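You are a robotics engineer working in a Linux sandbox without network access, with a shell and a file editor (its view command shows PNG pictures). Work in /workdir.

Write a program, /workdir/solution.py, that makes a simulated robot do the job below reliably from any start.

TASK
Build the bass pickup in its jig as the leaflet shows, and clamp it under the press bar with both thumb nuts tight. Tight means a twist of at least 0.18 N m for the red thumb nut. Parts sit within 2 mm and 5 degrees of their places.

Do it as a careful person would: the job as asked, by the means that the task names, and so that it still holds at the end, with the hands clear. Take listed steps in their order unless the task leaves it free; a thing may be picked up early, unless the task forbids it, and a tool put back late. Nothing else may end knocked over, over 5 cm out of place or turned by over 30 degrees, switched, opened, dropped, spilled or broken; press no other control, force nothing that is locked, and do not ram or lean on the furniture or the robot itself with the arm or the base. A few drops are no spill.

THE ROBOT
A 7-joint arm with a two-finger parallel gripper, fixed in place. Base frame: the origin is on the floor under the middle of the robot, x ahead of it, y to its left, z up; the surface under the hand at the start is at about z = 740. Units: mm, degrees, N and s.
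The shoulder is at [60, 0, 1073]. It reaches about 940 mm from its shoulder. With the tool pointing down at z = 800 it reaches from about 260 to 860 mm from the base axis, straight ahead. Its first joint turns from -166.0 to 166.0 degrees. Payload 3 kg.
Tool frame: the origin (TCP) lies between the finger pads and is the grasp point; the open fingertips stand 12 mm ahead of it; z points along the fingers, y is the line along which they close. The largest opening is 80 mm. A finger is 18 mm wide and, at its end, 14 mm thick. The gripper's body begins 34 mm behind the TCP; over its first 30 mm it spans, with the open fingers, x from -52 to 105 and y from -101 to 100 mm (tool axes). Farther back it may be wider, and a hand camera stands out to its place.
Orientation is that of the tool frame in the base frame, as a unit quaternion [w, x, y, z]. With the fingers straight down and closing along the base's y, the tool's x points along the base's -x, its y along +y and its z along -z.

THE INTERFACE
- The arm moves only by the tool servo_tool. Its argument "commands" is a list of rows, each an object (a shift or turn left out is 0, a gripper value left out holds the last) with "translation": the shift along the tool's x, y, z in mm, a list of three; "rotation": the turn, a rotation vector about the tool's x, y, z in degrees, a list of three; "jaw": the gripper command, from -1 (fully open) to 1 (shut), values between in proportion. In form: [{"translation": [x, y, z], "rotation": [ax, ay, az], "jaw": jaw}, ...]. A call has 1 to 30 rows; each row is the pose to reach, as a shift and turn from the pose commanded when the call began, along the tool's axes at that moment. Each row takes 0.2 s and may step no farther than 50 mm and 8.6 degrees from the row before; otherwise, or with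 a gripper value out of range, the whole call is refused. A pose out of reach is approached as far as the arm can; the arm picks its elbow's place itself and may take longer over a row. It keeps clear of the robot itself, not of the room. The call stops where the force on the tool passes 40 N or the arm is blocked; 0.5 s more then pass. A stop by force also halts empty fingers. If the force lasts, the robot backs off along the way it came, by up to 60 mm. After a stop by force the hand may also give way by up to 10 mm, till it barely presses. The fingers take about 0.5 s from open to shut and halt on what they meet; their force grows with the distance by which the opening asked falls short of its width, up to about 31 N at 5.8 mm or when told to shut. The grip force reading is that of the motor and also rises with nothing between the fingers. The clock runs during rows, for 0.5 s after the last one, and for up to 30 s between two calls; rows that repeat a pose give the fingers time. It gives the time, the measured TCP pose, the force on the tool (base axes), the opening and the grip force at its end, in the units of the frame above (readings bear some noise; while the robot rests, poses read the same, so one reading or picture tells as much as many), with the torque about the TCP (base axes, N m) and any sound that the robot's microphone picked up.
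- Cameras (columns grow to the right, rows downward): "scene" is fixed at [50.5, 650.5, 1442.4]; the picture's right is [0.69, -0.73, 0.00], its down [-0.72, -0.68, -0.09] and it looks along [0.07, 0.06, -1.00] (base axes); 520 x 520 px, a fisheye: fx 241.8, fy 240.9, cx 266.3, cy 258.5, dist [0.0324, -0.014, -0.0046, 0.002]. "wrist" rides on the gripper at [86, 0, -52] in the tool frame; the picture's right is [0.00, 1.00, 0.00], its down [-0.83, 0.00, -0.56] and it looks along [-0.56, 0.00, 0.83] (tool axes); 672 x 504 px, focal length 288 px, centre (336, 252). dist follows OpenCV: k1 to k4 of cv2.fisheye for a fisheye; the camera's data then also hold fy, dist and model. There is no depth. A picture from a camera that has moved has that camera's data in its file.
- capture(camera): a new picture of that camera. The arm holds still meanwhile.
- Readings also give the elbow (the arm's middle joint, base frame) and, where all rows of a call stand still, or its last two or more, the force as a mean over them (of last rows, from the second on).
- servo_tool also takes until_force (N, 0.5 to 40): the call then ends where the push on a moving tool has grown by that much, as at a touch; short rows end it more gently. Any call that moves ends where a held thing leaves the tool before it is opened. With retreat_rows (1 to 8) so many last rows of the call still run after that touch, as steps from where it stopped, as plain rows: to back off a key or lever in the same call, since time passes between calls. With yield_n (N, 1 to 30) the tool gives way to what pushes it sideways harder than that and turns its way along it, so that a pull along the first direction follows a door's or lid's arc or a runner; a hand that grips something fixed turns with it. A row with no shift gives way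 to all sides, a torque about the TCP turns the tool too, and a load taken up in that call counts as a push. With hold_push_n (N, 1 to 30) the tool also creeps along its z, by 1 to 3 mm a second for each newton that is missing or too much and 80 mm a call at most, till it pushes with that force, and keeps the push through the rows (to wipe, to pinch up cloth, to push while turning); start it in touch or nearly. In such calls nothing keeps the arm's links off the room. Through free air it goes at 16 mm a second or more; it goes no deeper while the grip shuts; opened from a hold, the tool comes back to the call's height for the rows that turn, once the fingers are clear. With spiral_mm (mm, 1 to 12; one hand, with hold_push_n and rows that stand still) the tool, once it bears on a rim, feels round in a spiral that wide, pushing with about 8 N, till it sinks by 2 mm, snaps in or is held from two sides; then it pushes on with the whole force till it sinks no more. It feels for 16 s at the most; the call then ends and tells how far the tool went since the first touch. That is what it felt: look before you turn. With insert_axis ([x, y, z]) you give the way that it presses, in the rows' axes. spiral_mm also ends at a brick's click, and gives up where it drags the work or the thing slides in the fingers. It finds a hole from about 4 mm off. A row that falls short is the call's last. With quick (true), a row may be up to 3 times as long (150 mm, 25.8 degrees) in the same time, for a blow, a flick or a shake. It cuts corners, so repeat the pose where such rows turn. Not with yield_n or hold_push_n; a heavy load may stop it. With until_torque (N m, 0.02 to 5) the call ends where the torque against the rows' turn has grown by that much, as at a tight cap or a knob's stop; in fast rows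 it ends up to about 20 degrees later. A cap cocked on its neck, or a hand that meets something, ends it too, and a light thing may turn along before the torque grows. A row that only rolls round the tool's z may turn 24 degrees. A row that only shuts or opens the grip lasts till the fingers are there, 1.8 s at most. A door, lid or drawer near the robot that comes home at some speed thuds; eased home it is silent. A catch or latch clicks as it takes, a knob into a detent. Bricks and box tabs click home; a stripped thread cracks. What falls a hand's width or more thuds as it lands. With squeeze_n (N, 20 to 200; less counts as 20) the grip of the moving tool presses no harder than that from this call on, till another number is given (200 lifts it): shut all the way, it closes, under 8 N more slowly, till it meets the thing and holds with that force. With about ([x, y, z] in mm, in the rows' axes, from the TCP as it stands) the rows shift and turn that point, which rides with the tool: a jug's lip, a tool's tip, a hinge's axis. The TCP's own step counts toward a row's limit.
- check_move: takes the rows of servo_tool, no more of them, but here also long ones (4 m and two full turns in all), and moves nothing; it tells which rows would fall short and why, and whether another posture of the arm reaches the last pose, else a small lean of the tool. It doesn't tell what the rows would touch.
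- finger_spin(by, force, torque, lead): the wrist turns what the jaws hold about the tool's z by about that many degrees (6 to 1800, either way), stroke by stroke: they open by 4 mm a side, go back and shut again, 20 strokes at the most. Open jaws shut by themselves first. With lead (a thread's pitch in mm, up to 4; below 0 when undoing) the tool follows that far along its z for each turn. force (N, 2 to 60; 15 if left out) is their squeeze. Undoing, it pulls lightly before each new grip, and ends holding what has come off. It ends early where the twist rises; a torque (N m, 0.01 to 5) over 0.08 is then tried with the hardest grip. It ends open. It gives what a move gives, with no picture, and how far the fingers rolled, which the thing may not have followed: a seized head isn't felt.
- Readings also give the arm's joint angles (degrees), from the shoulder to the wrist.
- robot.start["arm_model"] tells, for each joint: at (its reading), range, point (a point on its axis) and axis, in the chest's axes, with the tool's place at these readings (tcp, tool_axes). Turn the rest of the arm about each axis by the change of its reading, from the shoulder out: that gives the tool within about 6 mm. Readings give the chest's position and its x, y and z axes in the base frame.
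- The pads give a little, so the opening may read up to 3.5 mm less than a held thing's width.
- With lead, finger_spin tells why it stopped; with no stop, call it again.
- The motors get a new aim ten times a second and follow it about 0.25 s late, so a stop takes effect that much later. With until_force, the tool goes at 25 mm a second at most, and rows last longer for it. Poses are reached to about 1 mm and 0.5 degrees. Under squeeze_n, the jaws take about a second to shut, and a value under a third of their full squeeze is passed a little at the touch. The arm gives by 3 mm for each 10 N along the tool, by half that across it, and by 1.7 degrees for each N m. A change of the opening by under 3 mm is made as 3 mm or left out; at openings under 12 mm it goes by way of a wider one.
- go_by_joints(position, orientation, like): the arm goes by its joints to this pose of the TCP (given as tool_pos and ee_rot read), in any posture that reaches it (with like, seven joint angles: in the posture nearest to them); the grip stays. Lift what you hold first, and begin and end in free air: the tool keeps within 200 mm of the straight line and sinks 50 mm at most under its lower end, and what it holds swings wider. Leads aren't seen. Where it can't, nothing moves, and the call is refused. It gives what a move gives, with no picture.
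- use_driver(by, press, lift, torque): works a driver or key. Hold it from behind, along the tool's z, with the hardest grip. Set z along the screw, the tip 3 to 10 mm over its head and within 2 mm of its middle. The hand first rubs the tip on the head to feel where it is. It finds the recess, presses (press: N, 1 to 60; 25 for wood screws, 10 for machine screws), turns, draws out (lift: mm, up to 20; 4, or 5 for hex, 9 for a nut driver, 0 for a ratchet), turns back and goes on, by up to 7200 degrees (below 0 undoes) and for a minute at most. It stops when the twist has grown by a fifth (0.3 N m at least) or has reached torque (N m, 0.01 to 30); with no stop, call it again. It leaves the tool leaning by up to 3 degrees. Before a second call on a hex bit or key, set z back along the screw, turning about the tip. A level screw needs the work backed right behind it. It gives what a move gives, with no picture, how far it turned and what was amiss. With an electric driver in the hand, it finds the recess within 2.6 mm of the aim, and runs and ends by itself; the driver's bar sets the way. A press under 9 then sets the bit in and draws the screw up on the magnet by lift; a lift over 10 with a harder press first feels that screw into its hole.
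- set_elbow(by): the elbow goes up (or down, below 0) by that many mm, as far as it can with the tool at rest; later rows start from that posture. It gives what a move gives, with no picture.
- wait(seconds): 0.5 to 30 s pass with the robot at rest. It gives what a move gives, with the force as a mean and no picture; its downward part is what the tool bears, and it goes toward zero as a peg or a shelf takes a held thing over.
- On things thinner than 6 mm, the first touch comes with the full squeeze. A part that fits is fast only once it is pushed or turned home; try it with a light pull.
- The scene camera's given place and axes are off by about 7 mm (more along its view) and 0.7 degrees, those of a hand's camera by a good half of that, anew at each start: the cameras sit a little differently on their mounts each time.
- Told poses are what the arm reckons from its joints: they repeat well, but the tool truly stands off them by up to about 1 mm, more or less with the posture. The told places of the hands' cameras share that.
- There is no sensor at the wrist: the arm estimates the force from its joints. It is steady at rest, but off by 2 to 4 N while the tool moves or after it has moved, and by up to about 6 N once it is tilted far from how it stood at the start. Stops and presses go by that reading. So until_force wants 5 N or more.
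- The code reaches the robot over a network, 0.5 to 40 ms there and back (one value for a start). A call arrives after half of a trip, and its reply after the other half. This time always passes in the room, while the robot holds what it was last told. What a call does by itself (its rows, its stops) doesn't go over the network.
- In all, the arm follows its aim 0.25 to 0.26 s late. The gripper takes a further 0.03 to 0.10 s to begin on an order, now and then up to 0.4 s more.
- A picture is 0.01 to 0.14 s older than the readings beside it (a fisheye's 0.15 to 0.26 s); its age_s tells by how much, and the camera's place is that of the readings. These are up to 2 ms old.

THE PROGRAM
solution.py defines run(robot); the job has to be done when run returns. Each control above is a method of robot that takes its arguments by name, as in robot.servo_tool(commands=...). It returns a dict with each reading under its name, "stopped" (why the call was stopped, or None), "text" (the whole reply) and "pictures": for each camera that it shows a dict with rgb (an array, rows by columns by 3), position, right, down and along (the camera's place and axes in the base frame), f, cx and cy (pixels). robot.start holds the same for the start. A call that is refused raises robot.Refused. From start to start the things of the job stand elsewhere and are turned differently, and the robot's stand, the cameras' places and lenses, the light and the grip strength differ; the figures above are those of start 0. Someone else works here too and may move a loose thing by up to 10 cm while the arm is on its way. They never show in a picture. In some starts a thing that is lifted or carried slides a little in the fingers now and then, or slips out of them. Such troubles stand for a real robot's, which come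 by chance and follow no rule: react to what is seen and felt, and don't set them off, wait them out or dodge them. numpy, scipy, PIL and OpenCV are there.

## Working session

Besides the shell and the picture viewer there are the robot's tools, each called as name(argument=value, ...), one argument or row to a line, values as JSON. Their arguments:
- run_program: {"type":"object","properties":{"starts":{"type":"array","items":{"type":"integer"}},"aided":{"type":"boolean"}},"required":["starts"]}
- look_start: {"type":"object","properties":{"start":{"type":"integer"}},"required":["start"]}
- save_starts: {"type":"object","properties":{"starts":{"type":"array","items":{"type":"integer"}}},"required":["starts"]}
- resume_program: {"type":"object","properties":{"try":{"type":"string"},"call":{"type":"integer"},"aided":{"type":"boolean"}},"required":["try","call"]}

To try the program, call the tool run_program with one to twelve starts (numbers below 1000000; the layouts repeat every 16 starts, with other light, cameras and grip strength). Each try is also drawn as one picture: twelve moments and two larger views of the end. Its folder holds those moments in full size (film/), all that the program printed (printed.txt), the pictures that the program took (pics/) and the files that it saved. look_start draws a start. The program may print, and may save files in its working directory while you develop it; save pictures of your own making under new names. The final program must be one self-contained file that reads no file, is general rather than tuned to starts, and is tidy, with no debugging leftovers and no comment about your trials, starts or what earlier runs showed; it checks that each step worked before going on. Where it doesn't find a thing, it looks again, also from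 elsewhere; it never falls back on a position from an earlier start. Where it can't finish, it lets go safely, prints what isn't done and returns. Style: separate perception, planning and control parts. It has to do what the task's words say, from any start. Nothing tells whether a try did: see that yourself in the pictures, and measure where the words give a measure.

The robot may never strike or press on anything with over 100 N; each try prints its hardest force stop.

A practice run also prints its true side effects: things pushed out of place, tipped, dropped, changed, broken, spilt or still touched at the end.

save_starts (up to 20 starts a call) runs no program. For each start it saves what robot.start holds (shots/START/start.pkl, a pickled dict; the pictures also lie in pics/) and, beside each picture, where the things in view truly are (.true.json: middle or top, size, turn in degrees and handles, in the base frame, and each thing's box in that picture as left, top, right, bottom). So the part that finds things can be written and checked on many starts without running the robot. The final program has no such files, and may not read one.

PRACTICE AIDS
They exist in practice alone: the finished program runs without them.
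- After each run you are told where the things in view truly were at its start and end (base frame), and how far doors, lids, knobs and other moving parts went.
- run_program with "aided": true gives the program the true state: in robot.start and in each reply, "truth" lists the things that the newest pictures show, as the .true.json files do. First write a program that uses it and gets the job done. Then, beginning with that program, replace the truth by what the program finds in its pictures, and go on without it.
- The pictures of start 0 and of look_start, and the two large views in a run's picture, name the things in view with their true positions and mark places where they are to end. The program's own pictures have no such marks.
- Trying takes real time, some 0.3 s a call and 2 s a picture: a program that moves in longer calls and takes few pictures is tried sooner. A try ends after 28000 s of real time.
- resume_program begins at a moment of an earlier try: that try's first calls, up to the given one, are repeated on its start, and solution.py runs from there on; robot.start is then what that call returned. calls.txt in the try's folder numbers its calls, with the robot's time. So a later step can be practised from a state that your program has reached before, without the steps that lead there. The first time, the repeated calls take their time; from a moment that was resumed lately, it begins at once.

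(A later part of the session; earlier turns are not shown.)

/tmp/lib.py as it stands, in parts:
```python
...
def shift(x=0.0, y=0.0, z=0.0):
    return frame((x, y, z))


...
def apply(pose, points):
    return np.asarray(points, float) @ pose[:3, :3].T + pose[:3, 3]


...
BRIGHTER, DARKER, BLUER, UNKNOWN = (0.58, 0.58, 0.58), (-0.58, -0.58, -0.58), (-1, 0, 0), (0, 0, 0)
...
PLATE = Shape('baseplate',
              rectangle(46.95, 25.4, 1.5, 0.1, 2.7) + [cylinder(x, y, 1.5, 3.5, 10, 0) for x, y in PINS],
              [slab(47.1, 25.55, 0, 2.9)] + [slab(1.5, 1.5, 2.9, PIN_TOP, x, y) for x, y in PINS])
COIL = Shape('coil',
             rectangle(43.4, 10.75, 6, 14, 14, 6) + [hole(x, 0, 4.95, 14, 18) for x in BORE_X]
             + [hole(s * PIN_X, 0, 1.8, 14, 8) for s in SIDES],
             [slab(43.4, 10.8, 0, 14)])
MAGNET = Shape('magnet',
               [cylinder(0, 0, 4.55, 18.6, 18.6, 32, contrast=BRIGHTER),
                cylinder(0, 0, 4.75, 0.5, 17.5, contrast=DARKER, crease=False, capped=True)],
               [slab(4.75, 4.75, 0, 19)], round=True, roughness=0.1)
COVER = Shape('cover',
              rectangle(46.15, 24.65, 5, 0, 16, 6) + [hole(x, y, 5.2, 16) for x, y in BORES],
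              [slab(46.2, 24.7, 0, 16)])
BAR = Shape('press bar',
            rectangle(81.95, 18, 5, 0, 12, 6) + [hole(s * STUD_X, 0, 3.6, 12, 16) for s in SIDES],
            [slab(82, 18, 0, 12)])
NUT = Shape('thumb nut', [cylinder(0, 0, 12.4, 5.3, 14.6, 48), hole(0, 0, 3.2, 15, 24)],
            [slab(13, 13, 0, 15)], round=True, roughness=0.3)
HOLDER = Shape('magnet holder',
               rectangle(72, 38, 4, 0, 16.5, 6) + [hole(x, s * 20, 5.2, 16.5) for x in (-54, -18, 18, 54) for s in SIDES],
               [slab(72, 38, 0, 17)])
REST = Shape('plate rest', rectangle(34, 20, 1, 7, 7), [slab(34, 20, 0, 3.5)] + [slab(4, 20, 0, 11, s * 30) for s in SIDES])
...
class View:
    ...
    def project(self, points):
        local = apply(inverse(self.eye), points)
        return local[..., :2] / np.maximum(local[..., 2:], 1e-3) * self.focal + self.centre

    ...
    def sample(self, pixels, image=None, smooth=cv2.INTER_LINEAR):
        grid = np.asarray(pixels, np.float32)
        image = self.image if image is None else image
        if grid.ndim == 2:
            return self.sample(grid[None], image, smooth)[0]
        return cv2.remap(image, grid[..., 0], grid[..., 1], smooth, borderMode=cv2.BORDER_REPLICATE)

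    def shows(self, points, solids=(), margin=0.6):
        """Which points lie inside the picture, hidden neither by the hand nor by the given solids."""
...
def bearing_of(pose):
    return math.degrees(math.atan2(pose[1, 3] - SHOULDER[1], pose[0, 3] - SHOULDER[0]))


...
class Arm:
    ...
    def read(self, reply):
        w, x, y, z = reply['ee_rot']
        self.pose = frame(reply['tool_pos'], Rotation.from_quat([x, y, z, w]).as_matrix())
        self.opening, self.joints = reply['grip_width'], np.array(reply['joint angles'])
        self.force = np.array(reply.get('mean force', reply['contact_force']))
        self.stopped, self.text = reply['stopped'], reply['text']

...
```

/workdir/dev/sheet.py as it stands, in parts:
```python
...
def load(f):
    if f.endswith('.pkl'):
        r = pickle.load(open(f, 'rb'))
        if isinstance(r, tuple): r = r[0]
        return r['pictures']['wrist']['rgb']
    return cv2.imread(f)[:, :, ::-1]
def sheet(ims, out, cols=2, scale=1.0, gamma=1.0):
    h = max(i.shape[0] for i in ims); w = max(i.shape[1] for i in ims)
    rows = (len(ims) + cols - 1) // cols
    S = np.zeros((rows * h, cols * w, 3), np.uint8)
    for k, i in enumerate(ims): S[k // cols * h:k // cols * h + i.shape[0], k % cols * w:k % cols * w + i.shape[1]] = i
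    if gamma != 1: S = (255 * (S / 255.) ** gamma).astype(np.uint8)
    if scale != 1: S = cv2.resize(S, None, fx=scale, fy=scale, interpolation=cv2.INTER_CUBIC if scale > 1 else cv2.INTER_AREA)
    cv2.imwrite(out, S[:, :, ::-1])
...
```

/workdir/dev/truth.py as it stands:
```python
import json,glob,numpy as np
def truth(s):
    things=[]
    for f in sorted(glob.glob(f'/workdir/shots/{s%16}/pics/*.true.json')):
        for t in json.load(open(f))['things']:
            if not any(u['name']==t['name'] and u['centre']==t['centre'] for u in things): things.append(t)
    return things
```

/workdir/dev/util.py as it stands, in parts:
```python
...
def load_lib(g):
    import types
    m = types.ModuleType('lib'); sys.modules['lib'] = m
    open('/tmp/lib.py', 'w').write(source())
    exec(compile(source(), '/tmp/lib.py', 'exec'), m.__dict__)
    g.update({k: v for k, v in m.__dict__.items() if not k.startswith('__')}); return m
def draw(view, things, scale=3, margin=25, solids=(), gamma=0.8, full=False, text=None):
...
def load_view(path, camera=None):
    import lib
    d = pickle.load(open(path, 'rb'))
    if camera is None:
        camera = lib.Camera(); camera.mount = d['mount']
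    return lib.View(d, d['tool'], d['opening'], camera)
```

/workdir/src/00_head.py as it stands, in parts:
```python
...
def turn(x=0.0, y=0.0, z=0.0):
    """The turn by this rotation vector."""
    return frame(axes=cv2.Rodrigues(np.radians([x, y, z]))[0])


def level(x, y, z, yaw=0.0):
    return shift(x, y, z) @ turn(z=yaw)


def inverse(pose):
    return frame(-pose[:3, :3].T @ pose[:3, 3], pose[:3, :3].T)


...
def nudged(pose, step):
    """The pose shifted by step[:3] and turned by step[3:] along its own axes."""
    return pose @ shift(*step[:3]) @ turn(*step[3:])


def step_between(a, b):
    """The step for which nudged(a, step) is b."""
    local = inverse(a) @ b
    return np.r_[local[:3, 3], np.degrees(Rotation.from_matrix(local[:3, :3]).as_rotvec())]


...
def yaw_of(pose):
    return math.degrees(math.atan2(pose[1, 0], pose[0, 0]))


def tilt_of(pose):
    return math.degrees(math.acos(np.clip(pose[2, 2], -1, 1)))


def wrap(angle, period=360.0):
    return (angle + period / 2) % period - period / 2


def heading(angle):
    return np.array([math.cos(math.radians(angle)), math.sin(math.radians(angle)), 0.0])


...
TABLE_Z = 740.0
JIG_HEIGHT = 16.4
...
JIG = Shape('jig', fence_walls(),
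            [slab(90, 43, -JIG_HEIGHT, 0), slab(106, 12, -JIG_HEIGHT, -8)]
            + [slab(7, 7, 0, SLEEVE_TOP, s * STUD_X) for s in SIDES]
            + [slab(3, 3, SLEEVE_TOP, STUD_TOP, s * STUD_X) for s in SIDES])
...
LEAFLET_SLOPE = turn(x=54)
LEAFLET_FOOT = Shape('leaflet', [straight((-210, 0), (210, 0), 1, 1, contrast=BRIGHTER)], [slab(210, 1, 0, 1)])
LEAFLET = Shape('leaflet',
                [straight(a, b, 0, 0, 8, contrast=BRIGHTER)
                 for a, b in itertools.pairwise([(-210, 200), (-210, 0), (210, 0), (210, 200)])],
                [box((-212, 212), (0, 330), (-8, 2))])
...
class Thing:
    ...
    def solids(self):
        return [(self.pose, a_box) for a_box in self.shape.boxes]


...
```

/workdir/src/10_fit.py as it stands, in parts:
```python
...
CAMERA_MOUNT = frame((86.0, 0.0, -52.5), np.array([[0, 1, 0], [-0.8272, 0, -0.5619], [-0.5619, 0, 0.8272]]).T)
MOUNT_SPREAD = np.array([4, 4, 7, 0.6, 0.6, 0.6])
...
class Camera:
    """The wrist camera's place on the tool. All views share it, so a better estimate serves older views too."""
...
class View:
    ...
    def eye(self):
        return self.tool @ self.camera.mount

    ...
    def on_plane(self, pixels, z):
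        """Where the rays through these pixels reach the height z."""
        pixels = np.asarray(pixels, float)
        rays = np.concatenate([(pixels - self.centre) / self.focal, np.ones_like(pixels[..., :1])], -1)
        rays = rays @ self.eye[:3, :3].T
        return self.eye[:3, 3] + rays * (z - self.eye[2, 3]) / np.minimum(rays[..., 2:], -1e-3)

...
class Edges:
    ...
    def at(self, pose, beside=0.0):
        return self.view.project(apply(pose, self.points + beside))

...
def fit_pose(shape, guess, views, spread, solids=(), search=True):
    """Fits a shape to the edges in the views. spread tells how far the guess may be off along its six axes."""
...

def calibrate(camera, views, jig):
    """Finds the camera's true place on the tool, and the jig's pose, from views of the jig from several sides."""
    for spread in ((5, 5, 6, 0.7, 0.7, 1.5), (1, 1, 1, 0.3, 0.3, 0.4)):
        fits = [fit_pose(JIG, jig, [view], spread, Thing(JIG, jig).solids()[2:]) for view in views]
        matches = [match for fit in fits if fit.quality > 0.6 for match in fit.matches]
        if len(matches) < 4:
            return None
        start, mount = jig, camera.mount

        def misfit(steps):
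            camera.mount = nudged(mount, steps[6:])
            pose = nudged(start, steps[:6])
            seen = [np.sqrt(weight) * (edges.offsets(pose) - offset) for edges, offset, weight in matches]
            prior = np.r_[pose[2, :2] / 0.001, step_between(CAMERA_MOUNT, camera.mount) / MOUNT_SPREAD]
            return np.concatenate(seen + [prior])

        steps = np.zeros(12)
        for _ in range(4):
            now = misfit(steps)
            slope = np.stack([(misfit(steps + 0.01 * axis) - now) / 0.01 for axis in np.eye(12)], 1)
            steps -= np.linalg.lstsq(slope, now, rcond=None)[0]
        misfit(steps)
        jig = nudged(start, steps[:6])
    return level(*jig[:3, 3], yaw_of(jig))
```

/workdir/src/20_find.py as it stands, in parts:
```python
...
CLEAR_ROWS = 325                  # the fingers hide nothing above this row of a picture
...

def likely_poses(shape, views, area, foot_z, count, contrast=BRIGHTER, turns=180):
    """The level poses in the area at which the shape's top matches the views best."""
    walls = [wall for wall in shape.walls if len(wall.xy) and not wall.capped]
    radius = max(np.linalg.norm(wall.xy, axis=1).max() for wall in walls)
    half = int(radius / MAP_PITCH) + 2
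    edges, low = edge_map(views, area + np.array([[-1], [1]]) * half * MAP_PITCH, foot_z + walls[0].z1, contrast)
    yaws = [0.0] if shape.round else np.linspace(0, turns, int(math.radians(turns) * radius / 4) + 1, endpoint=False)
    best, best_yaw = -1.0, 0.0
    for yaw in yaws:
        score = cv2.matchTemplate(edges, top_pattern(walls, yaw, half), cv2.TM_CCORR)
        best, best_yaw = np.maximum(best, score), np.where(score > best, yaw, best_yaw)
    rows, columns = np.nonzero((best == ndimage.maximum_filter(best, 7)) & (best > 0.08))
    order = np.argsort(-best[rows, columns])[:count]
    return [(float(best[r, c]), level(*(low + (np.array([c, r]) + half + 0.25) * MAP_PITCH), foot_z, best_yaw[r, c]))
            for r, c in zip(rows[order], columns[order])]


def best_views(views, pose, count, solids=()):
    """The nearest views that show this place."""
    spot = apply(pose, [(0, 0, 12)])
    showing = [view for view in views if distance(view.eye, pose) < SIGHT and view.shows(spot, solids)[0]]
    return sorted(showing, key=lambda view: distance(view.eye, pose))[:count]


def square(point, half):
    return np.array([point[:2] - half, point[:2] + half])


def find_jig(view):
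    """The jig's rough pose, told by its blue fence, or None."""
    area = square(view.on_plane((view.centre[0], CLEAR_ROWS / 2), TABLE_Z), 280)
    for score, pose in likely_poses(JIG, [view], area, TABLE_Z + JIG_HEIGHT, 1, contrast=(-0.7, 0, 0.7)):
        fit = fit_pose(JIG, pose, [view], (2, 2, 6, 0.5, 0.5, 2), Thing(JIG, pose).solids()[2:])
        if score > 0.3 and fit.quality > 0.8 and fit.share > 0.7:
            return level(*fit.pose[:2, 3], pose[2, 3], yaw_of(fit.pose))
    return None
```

```bash
cd /workdir && python3 - <<'E'
s=open('src/10_fit.py').read()
i=s.index('def calibrate(')
s=s[:i].rstrip()+'\n'
open('src/10_fit.py','w').write(s)
s=open('src/20_find.py').read()
i=s.index('def find_jig(')
s=s[:i]+'''def fit_jig(view, near=None):
    """The jig as one view shows it, told by its blue fence, or None."""
    area = square(view.on_plane((view.centre[0], CLEAR_ROWS / 2), TABLE_Z), 280) if near is None else square(near[:3, 3], 30)
    for score, pose in likely_poses(JIG, [view], area, TABLE_Z + JIG_HEIGHT, 1, contrast=(-0.7, 0, 0.7)):
        fit = fit_pose(JIG, pose, [view], (2, 2, 6, 0.5, 0.5, 2), Thing(JIG, pose).solids()[2:])
        if score > 0.25 and fit.quality > 0.75 and fit.share > 0.6:
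            return fit
    return None


def calibrate(camera, views, jig):
    """Finds the camera's true place on the tool from views of the jig from several sides. Gives the jig's pose."""
    fits = [fit_jig(view, jig) for view in views]
    jig = level(*jig[:2, 3], TABLE_Z + JIG_HEIGHT, yaw_of(jig))
    for _ in range(2):
        fits = [fit for fit in fits if fit and fit.quality > 0.75]
        if len(fits) < 4:
            return None
        start, mount = jig, camera.mount

        def misfit(steps):
            camera.mount = nudged(mount, steps[6:])
            pose = nudged(start, steps[:6])
            seen = []
            for fit in fits:
                edges, offset, weight = fit.matches[0]
                found = edges.pixels + offset[:, None] * edges.across
                moved = [edges.at(pose), edges.at(pose @ turn(z=180))][int(abs(wrap(yaw_of(fit.pose) - yaw_of(pose))) > 90)]
                seen.append(0.15 * np.sqrt(weight) * ((moved - found) * edges.across).sum(1))
            expected = np.r_[pose[2, :2] / 0.001, (pose[2, 3] - TABLE_Z - JIG_HEIGHT) / 0.8,
                             step_between(CAMERA_MOUNT, camera.mount) / MOUNT_SPREAD]
            return np.concatenate(seen + [expected])

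        steps = np.zeros(12)
        for _ in range(4):
            now = misfit(steps)
            slope = np.stack([(misfit(steps + 0.01 * axis) - now) / 0.01 for axis in np.eye(12)], 1)
            steps -= np.linalg.lstsq(slope, now, rcond=None)[0]
        misfit(steps)
        jig = nudged(start, steps[:6])
        fits = [fit_pose(JIG, jig, [view], (1, 1, 1, 0.3, 0.3, 0.4), Thing(JIG, jig).solids()[2:]) for view in views]
    return level(*jig[:3, 3], yaw_of(jig))


def find_leaflet(views, jig, table_z):
    """The leaflet that leans back near the jig, told by its long white lower edge, or None."""
    for score, foot in likely_poses(LEAFLET_FOOT, views, square(jig[:3, 3], 400), table_z + 3, 1, turns=360):
        if score > 0.2:
            fit = fit_pose(LEAFLET, foot @ LEAFLET_SLOPE, best_views(views, foot, 6), (12, 2, 2, 0.5, 0.3, 0.6))
            return Thing(LEAFLET, fit.pose)
    return None
'''
s=s.replace("moved = [edges.at(pose), edges.at(pose @ turn(z=180))][int(abs(wrap(yaw_of(fit.pose) - yaw_of(pose))) > 90)]","moved = edges.at(facing_like(pose, fit.pose))")
open('src/20_find.py','w').write(s)
s=open('src/00_head.py').read()
s=s.replace('''def heading(angle):''','''def facing_like(pose, other):
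    """The pose, or the same turned end for end, whichever is nearer to the other."""
    return pose if pose[:3, 0] @ other[:3, 0] >= 0 else pose @ turn(z=180)


def heading(angle):''')
open('src/00_head.py','w').write(s)
E
cat > dev/t5.py <<'E'
import sys; sys.path.insert(0,'dev')
from util import *; load_lib(globals())
import time
np.set_printoptions(precision=1,suppress=True,linewidth=200)
out={}; ims=[]
for s in range(16):
    cam=Camera(); vs=[load_view(f,cam) for f in sorted(glob.glob(f'runs/00[56]_start{s}/v_s*.pkl'))]
    c=[fit_jig(v) for v in vs]
    js=[x.pose for x in c if x is not None]; jig=js[0]
    j=calibrate(cam,best_views(vs,jig,8),jig)
    if j is None: print(s,'fail',len(js),len(best_views(vs,jig,8))); continue
    t=time.time(); f=find_leaflet(vs,j,j[2,3]-JIG_HEIGHT);  t=time.time()-t
    print(s,round(t,1),''.join('.' if x is None else 'x' for x in c),np.ptp([x[:2,3] for x in js],axis=0),j[:3,3],round(yaw_of(j),1),cam.mount[:3,3],'leaf',(inverse(j)@f.pose)[:3,3],round(wrap(yaw_of(f.pose)-yaw_of(j),180)),round(tilt_of(f.pose)))
    out[s]=(cam.mount,j,f.pose)
    v=min(vs[:4],key=lambda v:abs(bearing_of(v.tool)-bearing_of(f.pose))); ims.append(draw(v,[(LEAFLET,f.pose)],1,full=True)[150:])
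pickle.dump(out,open('dev/cal16.pkl','wb')); sheet(ims[:9],'view/a.png',3,0.6)
E
python3 dev/t5.py
```

```text
0 12.5 ......xx....xx.. [11.5  3.2] [645.3 299.1 756.5] 89.9 [ 81.6  -2.2 -45.5] leaf [  49.8 -136.8  -11.7] 0 54
1 12.1 ..x...x.....xx.. [1.1 4.2] [645.5 199.1 756.4] 89.9 [ 85.5  -1.8 -51.8] leaf [  52.1 -185.9  -12.2] 1 54
2 11.7 ..x...x.....xx.. [8.6 1.9] [644.6 200.  756.4] 89.9 [ 89.1   1.4 -54. ] leaf [  59.8 -153.9  -11.6] -6 54
3 11.4 ..x...xx....xx.. [2.2 1.6] [644.8 300.1 756.4] 90.0 [ 86.3  -0.8 -52.1] leaf [  67.7 -168.4  -11.9] 2 54
4 12.0 ......xx....xx.. [10.5  4.4] [694.9 350.  756.4] 90.0 [ 81.6  -0.6 -48.3] leaf [ -70.8 -160.7  -11.2] 5 54
5 12.8 ......xx...xx... [28.7  5.6] [597.6 455.8 756.4] 135.0 [ 94.4   4.5 -58.9] leaf [  34.2 -172.4  -13.2] -3 54
6 12.1 ......xx....xx.. [13.3  6.6] [694.8 350.5 756.4] 90.1 [ 89.6   2.8 -54.1] leaf [-138.6 -154.8  -11.5] -6 54
7 12.3 .......xx..xx... [4.1 5.7] [456.7 597.  756.5] 134.9 [ 86.6  -0.3 -48. ] leaf [141.9 420.  -15.8] 0 54
8 12.3 ......xx....xx.. [1.6 5.3] [643.4 350.8 756.3] 90.1 [ 85.9   1.9 -54.9] leaf [  58.  -157.3  -11.8] 5 54
9 12.3 ......xx....xx.. [8.5 8.5] [645.  300.3 756.5] 90.1 [ 88.7  -0.9 -49.8] leaf [  70.2 -160.5  -11.2] -5 54
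10 12.5 ..x..xx......xx. [17.7  7.9] [645.5  99.7 756.4] 90.0 [ 92.6  -0.8 -56. ] leaf [ -11.8 -144.4  -10.8] -1 54
11 8.9 ..x...x.....xx.. [2.2 9.6] [644.7 199.8 756.3] 90.0 [ 86.2   1.8 -55.8] leaf [ -62.7 -153.1  -11.2] 1 54
12 8.7 ..x...x.....xx.. [2.4 3.5] [644.9 200.5 756.5] 90.1 [ 85.    0.7 -47.6] leaf [  44.8 -145.   -11.7] 0 54
13 8.7 ......xx....xx.. [2.5 9.4] [646.2 400.8 756.4] 90.0 [ 84.3   2.6 -49.5] leaf [-136.9 -153.7  -11.3] 6 54
14 8.8 .......xx..xx... [5.1 6.4] [525.5 526.4 756.4] 135.0 [ 86.9  -0.8 -53.3] leaf [  30.2 -165.1  -13.1] -5 54
15 8.7 ..x...x.....xx.. [14.7  6.1] [644.8 199.9 756.4] 90.0 [ 91.2  -0.5 -56.2] leaf [  11.5 -180.3  -12.4] 2 54
```

```bash
cd /workdir && python3 - <<'E'
s=open('src/20_find.py').read()
s=s.replace("count, contrast=BRIGHTER, turns=180):","count, contrast=BRIGHTER, yaws=(0, 180)):")
s=s.replace("""    yaws = [0.0] if shape.round else np.linspace(0, turns, int(math.radians(turns) * radius / 4) + 1, endpoint=False)
    best, best_yaw = -1.0, 0.0
    for yaw in yaws:
""","""    best, best_yaw = -1.0, 0.0
    for yaw in np.arange(*yaws, 360 if shape.round else math.degrees(4 / radius)):
""")
i=s.index('def find_leaflet')
s=s[:i]+'''def find_leaflet(views, jig, table_z):
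    """The leaflet that leans back behind the jig, told by its long white lower edge, or None."""
    facing = facing_like(jig, turn(z=bearing_of(jig) - 90))
    yaws = yaw_of(facing) + np.array([-25, 25])
    for score, foot in likely_poses(LEAFLET_FOOT, views, square(apply(facing, (0, 170, 0)), 190), table_z + 4, 1, yaws=yaws):
        if score > 0.2:
            fit = fit_pose(LEAFLET, foot @ LEAFLET_SLOPE, best_views(views, foot, 6), (12, 2, 2, 0.5, 0.3, 0.6))
            return Thing(LEAFLET, fit.pose)
    return None
'''
open('src/20_find.py','w').write(s)
s=open('dev/t5.py').read()
s=s.replace("    c=[fit_jig(v) for v in vs]\n","    c=[fit_jig(v) for v in vs[6:8]]\n").replace("sheet(ims[:9],","sheet([ims[k] for k in (0,4,5,6,7,10,11,13,14)],").replace("print(s,round(t,1),''.join('.' if x is None else 'x' for x in c),np.ptp([x[:2,3] for x in js],axis=0),j[:3,3],round(yaw_of(j),1),cam.mount[:3,3],","print(s,round(t,1),")
open('dev/t5.py','w').write(s)
E
python3 dev/t5.py | tr '\n' ';'
```

```text
0 0.8 leaf [  49.8 -136.8  -11.7] 0 54;1 0.8 leaf [  52.7 -185.9  -12.1] 1 54;2 0.8 leaf [  59.4 -153.9  -11.6] -6 54;3 0.8 leaf [  67.9 -168.4  -11.5] 2 54;4 1.0 leaf [ -95.2 -163.   -11.2] 5 54;5 1.0 leaf [  37.5 -172.6  -13. ] -3 54;6 1.0 leaf [-140.8 -154.6  -11.5] -6 54;7 1.0 leaf [  11.4 -175.2  -11.3] -2 54;8 1.0 leaf [  59.4 -157.2  -11.8] 5 54;9 1.1 leaf [  70.3 -160.5  -11.1] -5 54;10 1.0 leaf [ -11.5 -144.4  -10.9] -1 54;11 1.0 leaf [ -62.8 -153.1  -11.2] 1 54;12 1.0 leaf [  45.2 -145.3  -11.8] 0 54;13 1.0 leaf [-137.1 -153.7  -11.3] 6 54;14 0.9 leaf [  23.3 -164.4  -12.8] -5 54;15 1.1 leaf [  10.  -180.3  -12.3] 2 54;
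```

View /workdir/view/a.png

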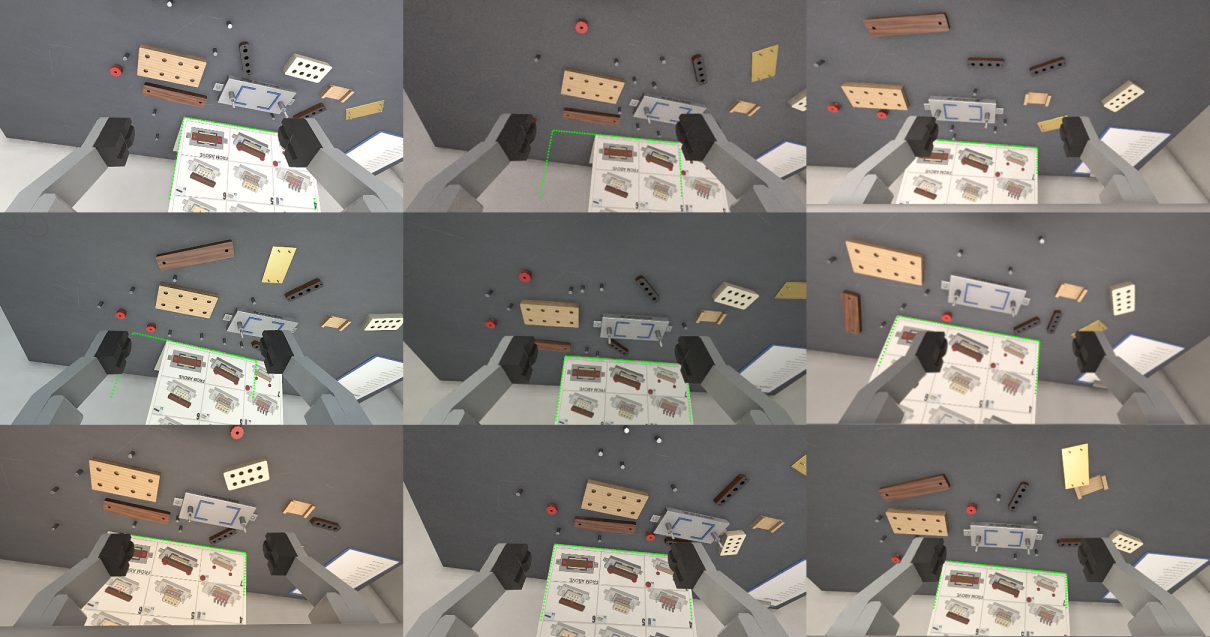

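```bash
cd /workdir && python3 - <<'E'
s=open('src/20_find.py').read()
s=s.replace('''        if score > 0.2:
            fit = fit_pose(LEAFLET, foot @ LEAFLET_SLOPE, best_views(views, foot, 6), (12, 2, 2, 0.5, 0.3, 0.6))
            return Thing(LEAFLET, fit.pose)
    return None
''','''        if score > 0.2:
            pose, near = foot @ LEAFLET_SLOPE, best_views(views, foot, 6)
            pose = fit_pose(LEAFLET, pose, near, (1, 2, 2, 0.5, 0.3, 0.6)).pose
            along = np.arange(-420.0, 421.0, 4.0)
            margin = apply(pose, [(x, 6, 0) for x in along])
            white = sum(view.shows(margin) * np.sign(view.sample(view.project(margin)).min(1) - 135) for view in views)
            middle = along[np.argmax(ndimage.uniform_filter1d(np.tanh(white / 2), 105, mode='constant'))]
            return Thing(LEAFLET, fit_pose(LEAFLET, pose @ shift(middle), near, (4, 1, 1, 0.5, 0.3, 0.4)).pose)
    return None


def colours(shape, pose, view, solids=()):
    """Colours on a thing's top and on the table round it, or None where too little of them shows."""
    (half_x, half_y), rim = shape.half, shape.walls[0]
    grid = np.array(list(itertools.product(np.linspace(-0.8, 0.8, 15), np.linspace(-0.7, 0.7, 7)))) * [half_x, half_y]
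    if shape.round:
        grid = grid[np.linalg.norm(grid, axis=1) < 0.75 * half_x]
    for wall in shape.walls[1:]:
        if wall.z0 == wall.z1 and any(wall.contrast):
            grid = grid[cKDTree(wall.xy).query(wall.xy.mean(0))[0] + 1.5 < np.linalg.norm(grid - wall.xy.mean(0), axis=1)]
    top = apply(pose, np.c_[grid, np.full(len(grid), rim.z1)])
    ring = np.array([heading(angle) for angle in range(0, 360, 8)])
    ring = apply(pose, ring / np.abs(ring).max(1, keepdims=True) * [half_x + 9, half_y + 9, 0])
    top, ring = top[view.shows(top, solids)], ring[view.shows(ring, list(solids) + Thing(shape, pose).solids(), 1.5)]
    if len(top) < 0.4 * len(grid) or len(ring) < 10:
        return None
    return view.sample(view.project(top)), view.sample(view.project(ring))
'''.replace("cKDTree(wall.xy).query(wall.xy.mean(0))[0]","np.ptp(wall.xy[:, 0]) / 2"))
open('src/20_find.py','w').write(s)
E
python3 dev/t5.py | tr '\n' ';'
cat > dev/t6.py <<'E'
import sys; sys.path.insert(0,'dev')
from util import *; load_lib(globals())
from truth import truth
import time
np.set_printoptions(precision=2,suppress=True,linewidth=200)
cal=pickle.load(open('dev/cal16.pkl','rb'))
AREA=np.array([[-60,-480],[1000,900.]])
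names={'baseplate':'brass baseplate','coil':'wound coil','magnet':'rod magnet','cover':'pickup cover shell','press bar':'press bar','thumb nut':'red thumb nut','magnet holder':'magnet holder','plate rest':'plate rest'}
rows=[]
for s in range(int(sys.argv[1]),16,2):
    cam=Camera(); cam.mount,jig,leaf=cal[s]; vs=[load_view(f,cam) for f in sorted(glob.glob(f'runs/00[56]_start{s}/v_s*.pkl'))]
    T=truth(s); t=time.time()
    for shape,n in ((HOLDER,2),(COVER,3),(BAR,3),(PLATE,5),(COIL,8),(NUT,6),(MAGNET,25),(REST,6)):
        for rank,(score,pose) in enumerate(likely_poses(shape,vs,AREA,740,n)):
            near=best_views(vs,pose,3)
            f=fit_pose(shape,pose,near,(1.5,1.5,0.3,0,0,0 if shape.round else 1.5))
            cs=[c for c in (colours(shape,f.pose,v) for v in near) if c]
            d=[(math.dist(u['centre'][:2],f.pose[:2,3]),u['name']) for u in T]
            dm=min([a for a,b in d if b==names[shape.name]],default=-1)
            rows.append(dict(s=s,shape=shape.name,rank=rank,score=score,q=f.quality,pose=f.pose,d=dm,near=min(d),cols=[(np.median(a,0),np.median(b,0),np.percentile(a.mean(1),10)) for a,b in cs],n=len(near)))
    print(s,round(time.time()-t),end='; ')
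pickle.dump(rows,open(f'/tmp/rows{sys.argv[1]}.pkl','wb'))
E
export OMP_NUM_THREADS=1 OPENBLAS_NUM_THREADS=1; python3 dev/t6.py 0 & python3 dev/t6.py 1; wait
```

```text
0 1.2 leaf [  49.6 -136.8  -11.7] 0 54;1 1.1 leaf [  52.5 -185.9  -12.2] 1 54;2 1.1 leaf [  58.3 -153.8  -11.6] -6 55;3 1.1 leaf [  67.9 -168.4  -11.5] 2 54;4 1.1 leaf [  39.8 -150.2  -10.8] 5 54;5 1.0 leaf [  37.5 -172.6  -13.2] -3 54;6 1.0 leaf [ -38.7 -164.7  -11.2] -6 54;7 0.9 leaf [  11.5 -175.3  -11.4] -2 54;8 1.0 leaf [  59.4 -157.2  -11.8] 5 54;9 1.0 leaf [  70.6 -160.5  -11.1] -5 53;10 1.1 leaf [ -12.1 -144.4  -10.9] -1 54;11 1.0 leaf [ -62.5 -153.1  -11.1] 1 54;12 1.0 leaf [  44.8 -145.2  -11.8] 0 54;13 0.9 leaf [-137.  -153.7  -11.3] 6 54;14 0.9 leaf [  23.5 -164.5  -12.9] -5 54;15 0.9 leaf [  10.9 -180.3  -12.3] 2 54;1 26; 3 24; 5 17; 7 20; 9 21; 11 21; 13 22; 15 22; 0 26; 2 24; 4 17; 6 20; 8 20; 10 21; 12 23; 14 22; 
```

```bash
cd /workdir && cat > dev/t7.py <<'E'
import pickle,numpy as np
np.set_printoptions(precision=2,suppress=True,linewidth=200)
rows=pickle.load(open('/tmp/rows0.pkl','rb'))+pickle.load(open('/tmp/rows1.pkl','rb'))
def feat(r):
    F=[]
    for top,ring,low in r['cols']:
        l=np.log(top+10)-np.log(ring+10)
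        F.append([l.mean(),l[0]-l[1],l[1]-l[2],ring.mean(),np.log((low+10)/(top.mean()+10))])
    return np.median(F,0) if F else np.full(5,np.nan)
for sh in dict.fromkeys(r['shape'] for r in rows):
    R=[r for r in rows if r['shape']==sh]
    pos=[r for r in R if 0<=r['d']<7 or (sh in('plate rest','magnet holder') and r['rank']==0 and r['d']<0)]
    A=np.array([[r['score'],r['q'],*feat(r),r['d'],r['rank']] for r in pos])
    print(sh,len(pos),'\n  min',np.nanmin(A,0),'\n  med',np.nanmedian(A,0),'\n  max',np.nanmax(A,0))
    lo,hi=np.nanmin(A,0),np.nanmax(A,0)
    neg=[r for r in R if not any(r is p for p in pos)]
    for r in neg:
        f=feat(r)
        if r['score']>lo[0]*0.8 and r['q']>lo[1]*.8 and np.all(f[:3]>lo[2:5]-.1) and np.all(f[:3]<hi[2:5]+.1) and f[3]<130 and (r['d']>30 or r['d']<0): print('    neg',r['s'],r['rank'],r['pose'][:2,3].round(),'%.2f %.2f'%(r['score'],r['q']),f,r['n'],round(r['near'][0]),r['near'][1][:9])
E
python3 dev/t7.py 2>&1 | cut -c1-130 | head -90
```

```text
magnet holder 16 
  min [ 0.73  0.72  0.69  0.13  0.26 50.6  -0.1  -1.    0.  ] 
  med [ 0.82  0.85  0.77  0.18  0.28 66.69 -0.06  0.25  0.  ] 
  max [ 0.86  0.93  0.8   0.2   0.3  85.71 -0.03  1.37  0.  ]
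cover 15 
  min [ 0.8   0.56  0.81 -0.06 -0.01 50.4  -0.06  0.34  0.  ] 
  med [ 0.86  0.84  1.01  0.03  0.15 70.84 -0.02  0.76  0.  ] 
  max [  0.91   0.97   1.08   0.06   0.17 107.28  -0.     1.94   0.  ]
    neg 6 0 [593. 673.] 0.82 0.92 [ 0.97  0.04  0.13 74.94 -0.01] 3 283 wound coi
press bar 16 
  min [ 0.48  0.56  0.07  0.28  0.16 53.9  -0.21  0.21  0.  ] 
  med [ 0.72  0.84  0.16  0.32  0.2  72.22 -0.1   0.62  0.  ] 
  max [ 0.8   0.95  0.3   0.37  0.25 97.68 -0.09  1.98  0.  ]
baseplate 16 
  min [ 0.59  0.32  0.48 -0.08  0.24 54.78 -0.07  0.24  0.  ] 
  med [ 0.83  0.74  0.72  0.13  0.49 82.85 -0.05  0.78  0.  ] 
  max [  0.9    0.94   0.93   0.17   0.56 110.52  -0.03   2.39   0.  ]
    neg 6 1 [588. 680.] 0.47 0.49 [ 0.98  0.04  0.14 74.93 -1.84] 3 289 wound coi
    neg 10 1 [574. 437.] 0.52 0.37 [ 0.94  0.05  0.15 72.42 -1.  ] 3 6 pickup co
    neg 7 1 [199. 658.] 0.48 0.45 [ 1.    0.06  0.17 60.04 -1.08] 3 1 pickup co
    neg 13 1 [678. 559.] 0.56 0.46 [ 1.03  0.03  0.14 71.1  -0.98] 3 3 pickup co
    neg 15 1 [468. 487.] 0.51 0.35 [ 0.94  0.07  0.17 65.41 -0.69] 3 4 pickup co
coil 30 
  min [ 0.48  0.39 -0.26  0.01  0.   52.66 -0.06  0.04  0.  ] 
  med [ 0.72  0.79 -0.09  0.02  0.02 77.3  -0.03  0.68  0.  ] 
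  max [  0.77   0.98   0.05   0.03   0.03 104.81  -0.02   1.78   5.  ]
    neg 3 1 [443. 512.] 0.69 0.91 [-0.08  0.02  0.02 99.07 -0.05] 3 175 pickup co
    neg 3 3 [437. 494.] 0.50 0.59 [-0.07  0.02  0.02 94.21 -0.07] 3 173 rod magne
    neg 3 7 [450. 530.] 0.46 0.59 [-0.04  0.01  0.02 93.44 -0.07] 3 158 pickup co
thumb nut 31 
  min [ 0.67  0.76  0.05  0.63  0.07 59.88 -0.04  0.11  0.  ] 
  med [ 0.76  0.89  0.18  0.89  0.1  77.22 -0.02  0.5   1.  ] 
  max [  0.8    0.97   0.37   1.03   0.13 112.92  -0.01   1.73   1.  ]
    neg 4 0 [844. -19.] 0.80 0.83 [ 0.11  1.03  0.11 70.64 -0.03] 3 180 press bar
magnet 120 
  min [ 0.62  0.62  0.24 -0.04 -0.01 54.95 -0.16  0.08  0.  ] 
  med [ 0.81  0.84  0.56  0.01  0.02 79.07 -0.06  0.7   4.  ] 
  max [  0.9    0.96   1.05   0.04   0.06 125.56  -0.01   1.95   7.  ]
    neg 0 1 [706. 380.] 0.83 0.96 [ 0.51  0.02  0.03 82.82 -0.03] 3 104 wound coi
    neg 0 7 [894.  76.] 0.56 0.64 [ 0.4   0.02  0.04 84.43 -0.02] 3 119 rod magne
    neg 2 3 [747.  71.] 0.85 0.90 [ 0.65  0.01  0.04 77.52 -0.07] 3 66 rod magne
    neg 8 1 [496. 370.] 0.78 0.77 [ 0.44  0.01  0.04 81.3  -0.03] 3 84 brass bas
    neg 10 10 [ 95. 268.] 0.51 0.65 [ 0.22 -0.04 -0.07 47.65 -0.56] 1 388 rod magne
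    neg 12 3 [723. 248.] 0.84 0.91 [ 0.73 -0.01 -0.   69.35 -0.05] 3 47 rod magne
    neg 12 7 [420. -42.] 0.80 0.67 [ 0.94 -0.04 -0.   77.78 -0.1 ] 2 188 red thumb
    neg 7 3 [341. 680.] 0.81 0.89 [ 0.5   0.02  0.04 61.36 -0.07] 3 144 pickup co
    neg 13 2 [753.  59.] 0.82 0.92 [ 0.65  0.03  0.06 59.46 -0.02] 3 81 red thumb
plate rest 14 
  min [ 0.45  0.29  0.08  0.17  0.14 56.11 -0.36 -1.    0.  ] 
  med [ 0.55  0.4   0.59  0.19  0.3  78.31 -0.17 -1.    0.  ] 
  max [ 0.63  0.67  0.63  0.26  0.31 99.96 -0.12 -1.    0.  ]
    neg 0 1 [698.  49.] 0.44 0.48 [ 0.16  0.29  0.16 74.43 -0.07] 3 51 press bar
    neg 0 2 [703. 147.] 0.42 0.48 [ 0.14  0.29  0.17 73.55 -0.09] 3 47 press bar
    neg 0 5 [630. 111.] 0.36 0.44 [ 0.71  0.17  0.26 84.42 -0.31] 3 41 magnet ho
    neg 2 5 [844. -95.] 0.36 0.35 [ 0.11  0.28  0.24 74.45 -0.09] 3 49 press bar
    neg 4 1 [782.  99.] 0.43 0.36 [ 0.12  0.3   0.18 74.55 -0.13] 3 50 press bar
    neg 4 2 [776. 198.] 0.40 0.40 [ 0.06  0.28  0.15 76.97 -0.16] 3 49 press bar
    neg 6 1 [507. 157.] 0.38 0.39 [ 0.03  0.27  0.17 84.6  -0.15] 3 48 press bar
    neg 8 1 [792. -26.] 0.42 0.44 [ 0.12  0.25  0.14 82.16 -0.16] 3 53 press bar
    neg 8 2 [ 786. -127.] 0.40 0.44 [ 0.09  0.3   0.14 64.52 -0.16] 3 48 press bar
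    neg 10 1 [ 760. -233.] 0.45 0.57 [ 0.05  0.35  0.23 73.39 -0.08] 3 51 press bar
    neg 12 0 [749. 139.] 0.41 0.45 [ 0.18  0.25  0.14 70.61 -0.08] 3 48 press bar
    neg 12 1 [745.  40.] 0.41 0.35 [ 0.19  0.31  0.18 74.52 -0.11] 3 51 press bar
    neg 14 1 [531. 293.] 0.42 0.30 [ 0.14  0.26  0.12 70.75 -0.09] 3 51 press bar
    neg 14 4 [622. 248.] 0.37 0.41 [ 0.18  0.3   0.18 66.97 -0.12] 3 51 press bar
    neg 1 2 [ 808. -166.] 0.37 0.29 [ 0.13  0.29  0.2  80.71 -0.11] 3 46 press bar
    neg 3 1 [729. 113.] 0.42 0.47 [ 0.1   0.28  0.13 70.56 -0.1 ] 3 49 press bar
    neg 3 2 [707.  17.] 0.41 0.43 [ 0.16  0.26  0.17 77.63 -0.14] 3 49 press bar
    neg 3 5 [631. 112.] 0.36 0.36 [ 0.66  0.18  0.27 87.03 -0.36] 3 43 magnet ho
    neg 5 1 [453. 238.] 0.47 0.61 [ 0.17  0.29  0.16 80.72 -0.07] 2 49 press bar
    neg 5 2 [535. 181.] 0.43 0.35 [ 0.08  0.33  0.2  78.24 -0.09] 3 51 press bar
    neg 7 1 [685. 525.] 0.38 0.33 [ 0.    0.29  0.15 58.81 -0.45] 3 48 press bar
    neg 9 1 [837. -15.] 0.43 0.48 [  0.05   0.33   0.18 103.82  -0.09] 3 49 press bar
    neg 9 4 [582. 518.] 0.41 0.54 [ 0.52  0.17  0.28 87.91 -0.21] 3 64 brass bas
    neg 11 1 [703.  55.] 0.49 0.60 [ 0.17  0.3   0.18 74.22 -0.1 ] 3 50 press bar
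    neg 11 2 [700. -43.] 0.46 0.50 [ 0.18  0.31  0.18 70.66 -0.09] 3 48 press bar
    neg 11 5 [630.  16.] 0.37 0.31 [ 0.55  0.19  0.28 73.73 -0.54] 3 46 magnet ho
    neg 13 1 [696. 228.] 0.45 0.49 [ 0.16  0.29  0.13 52.6  -0.07] 3 49 press bar
    neg 13 2 [708. 129.] 0.44 0.52 [ 0.2   0.26  0.17 54.37 -0.08] 3 51 press bar
    neg 15 4 [835. -66.] 0.38 0.34 [ 0.1   0.29  0.16 61.12 -0.08] 3 50 press bar
```

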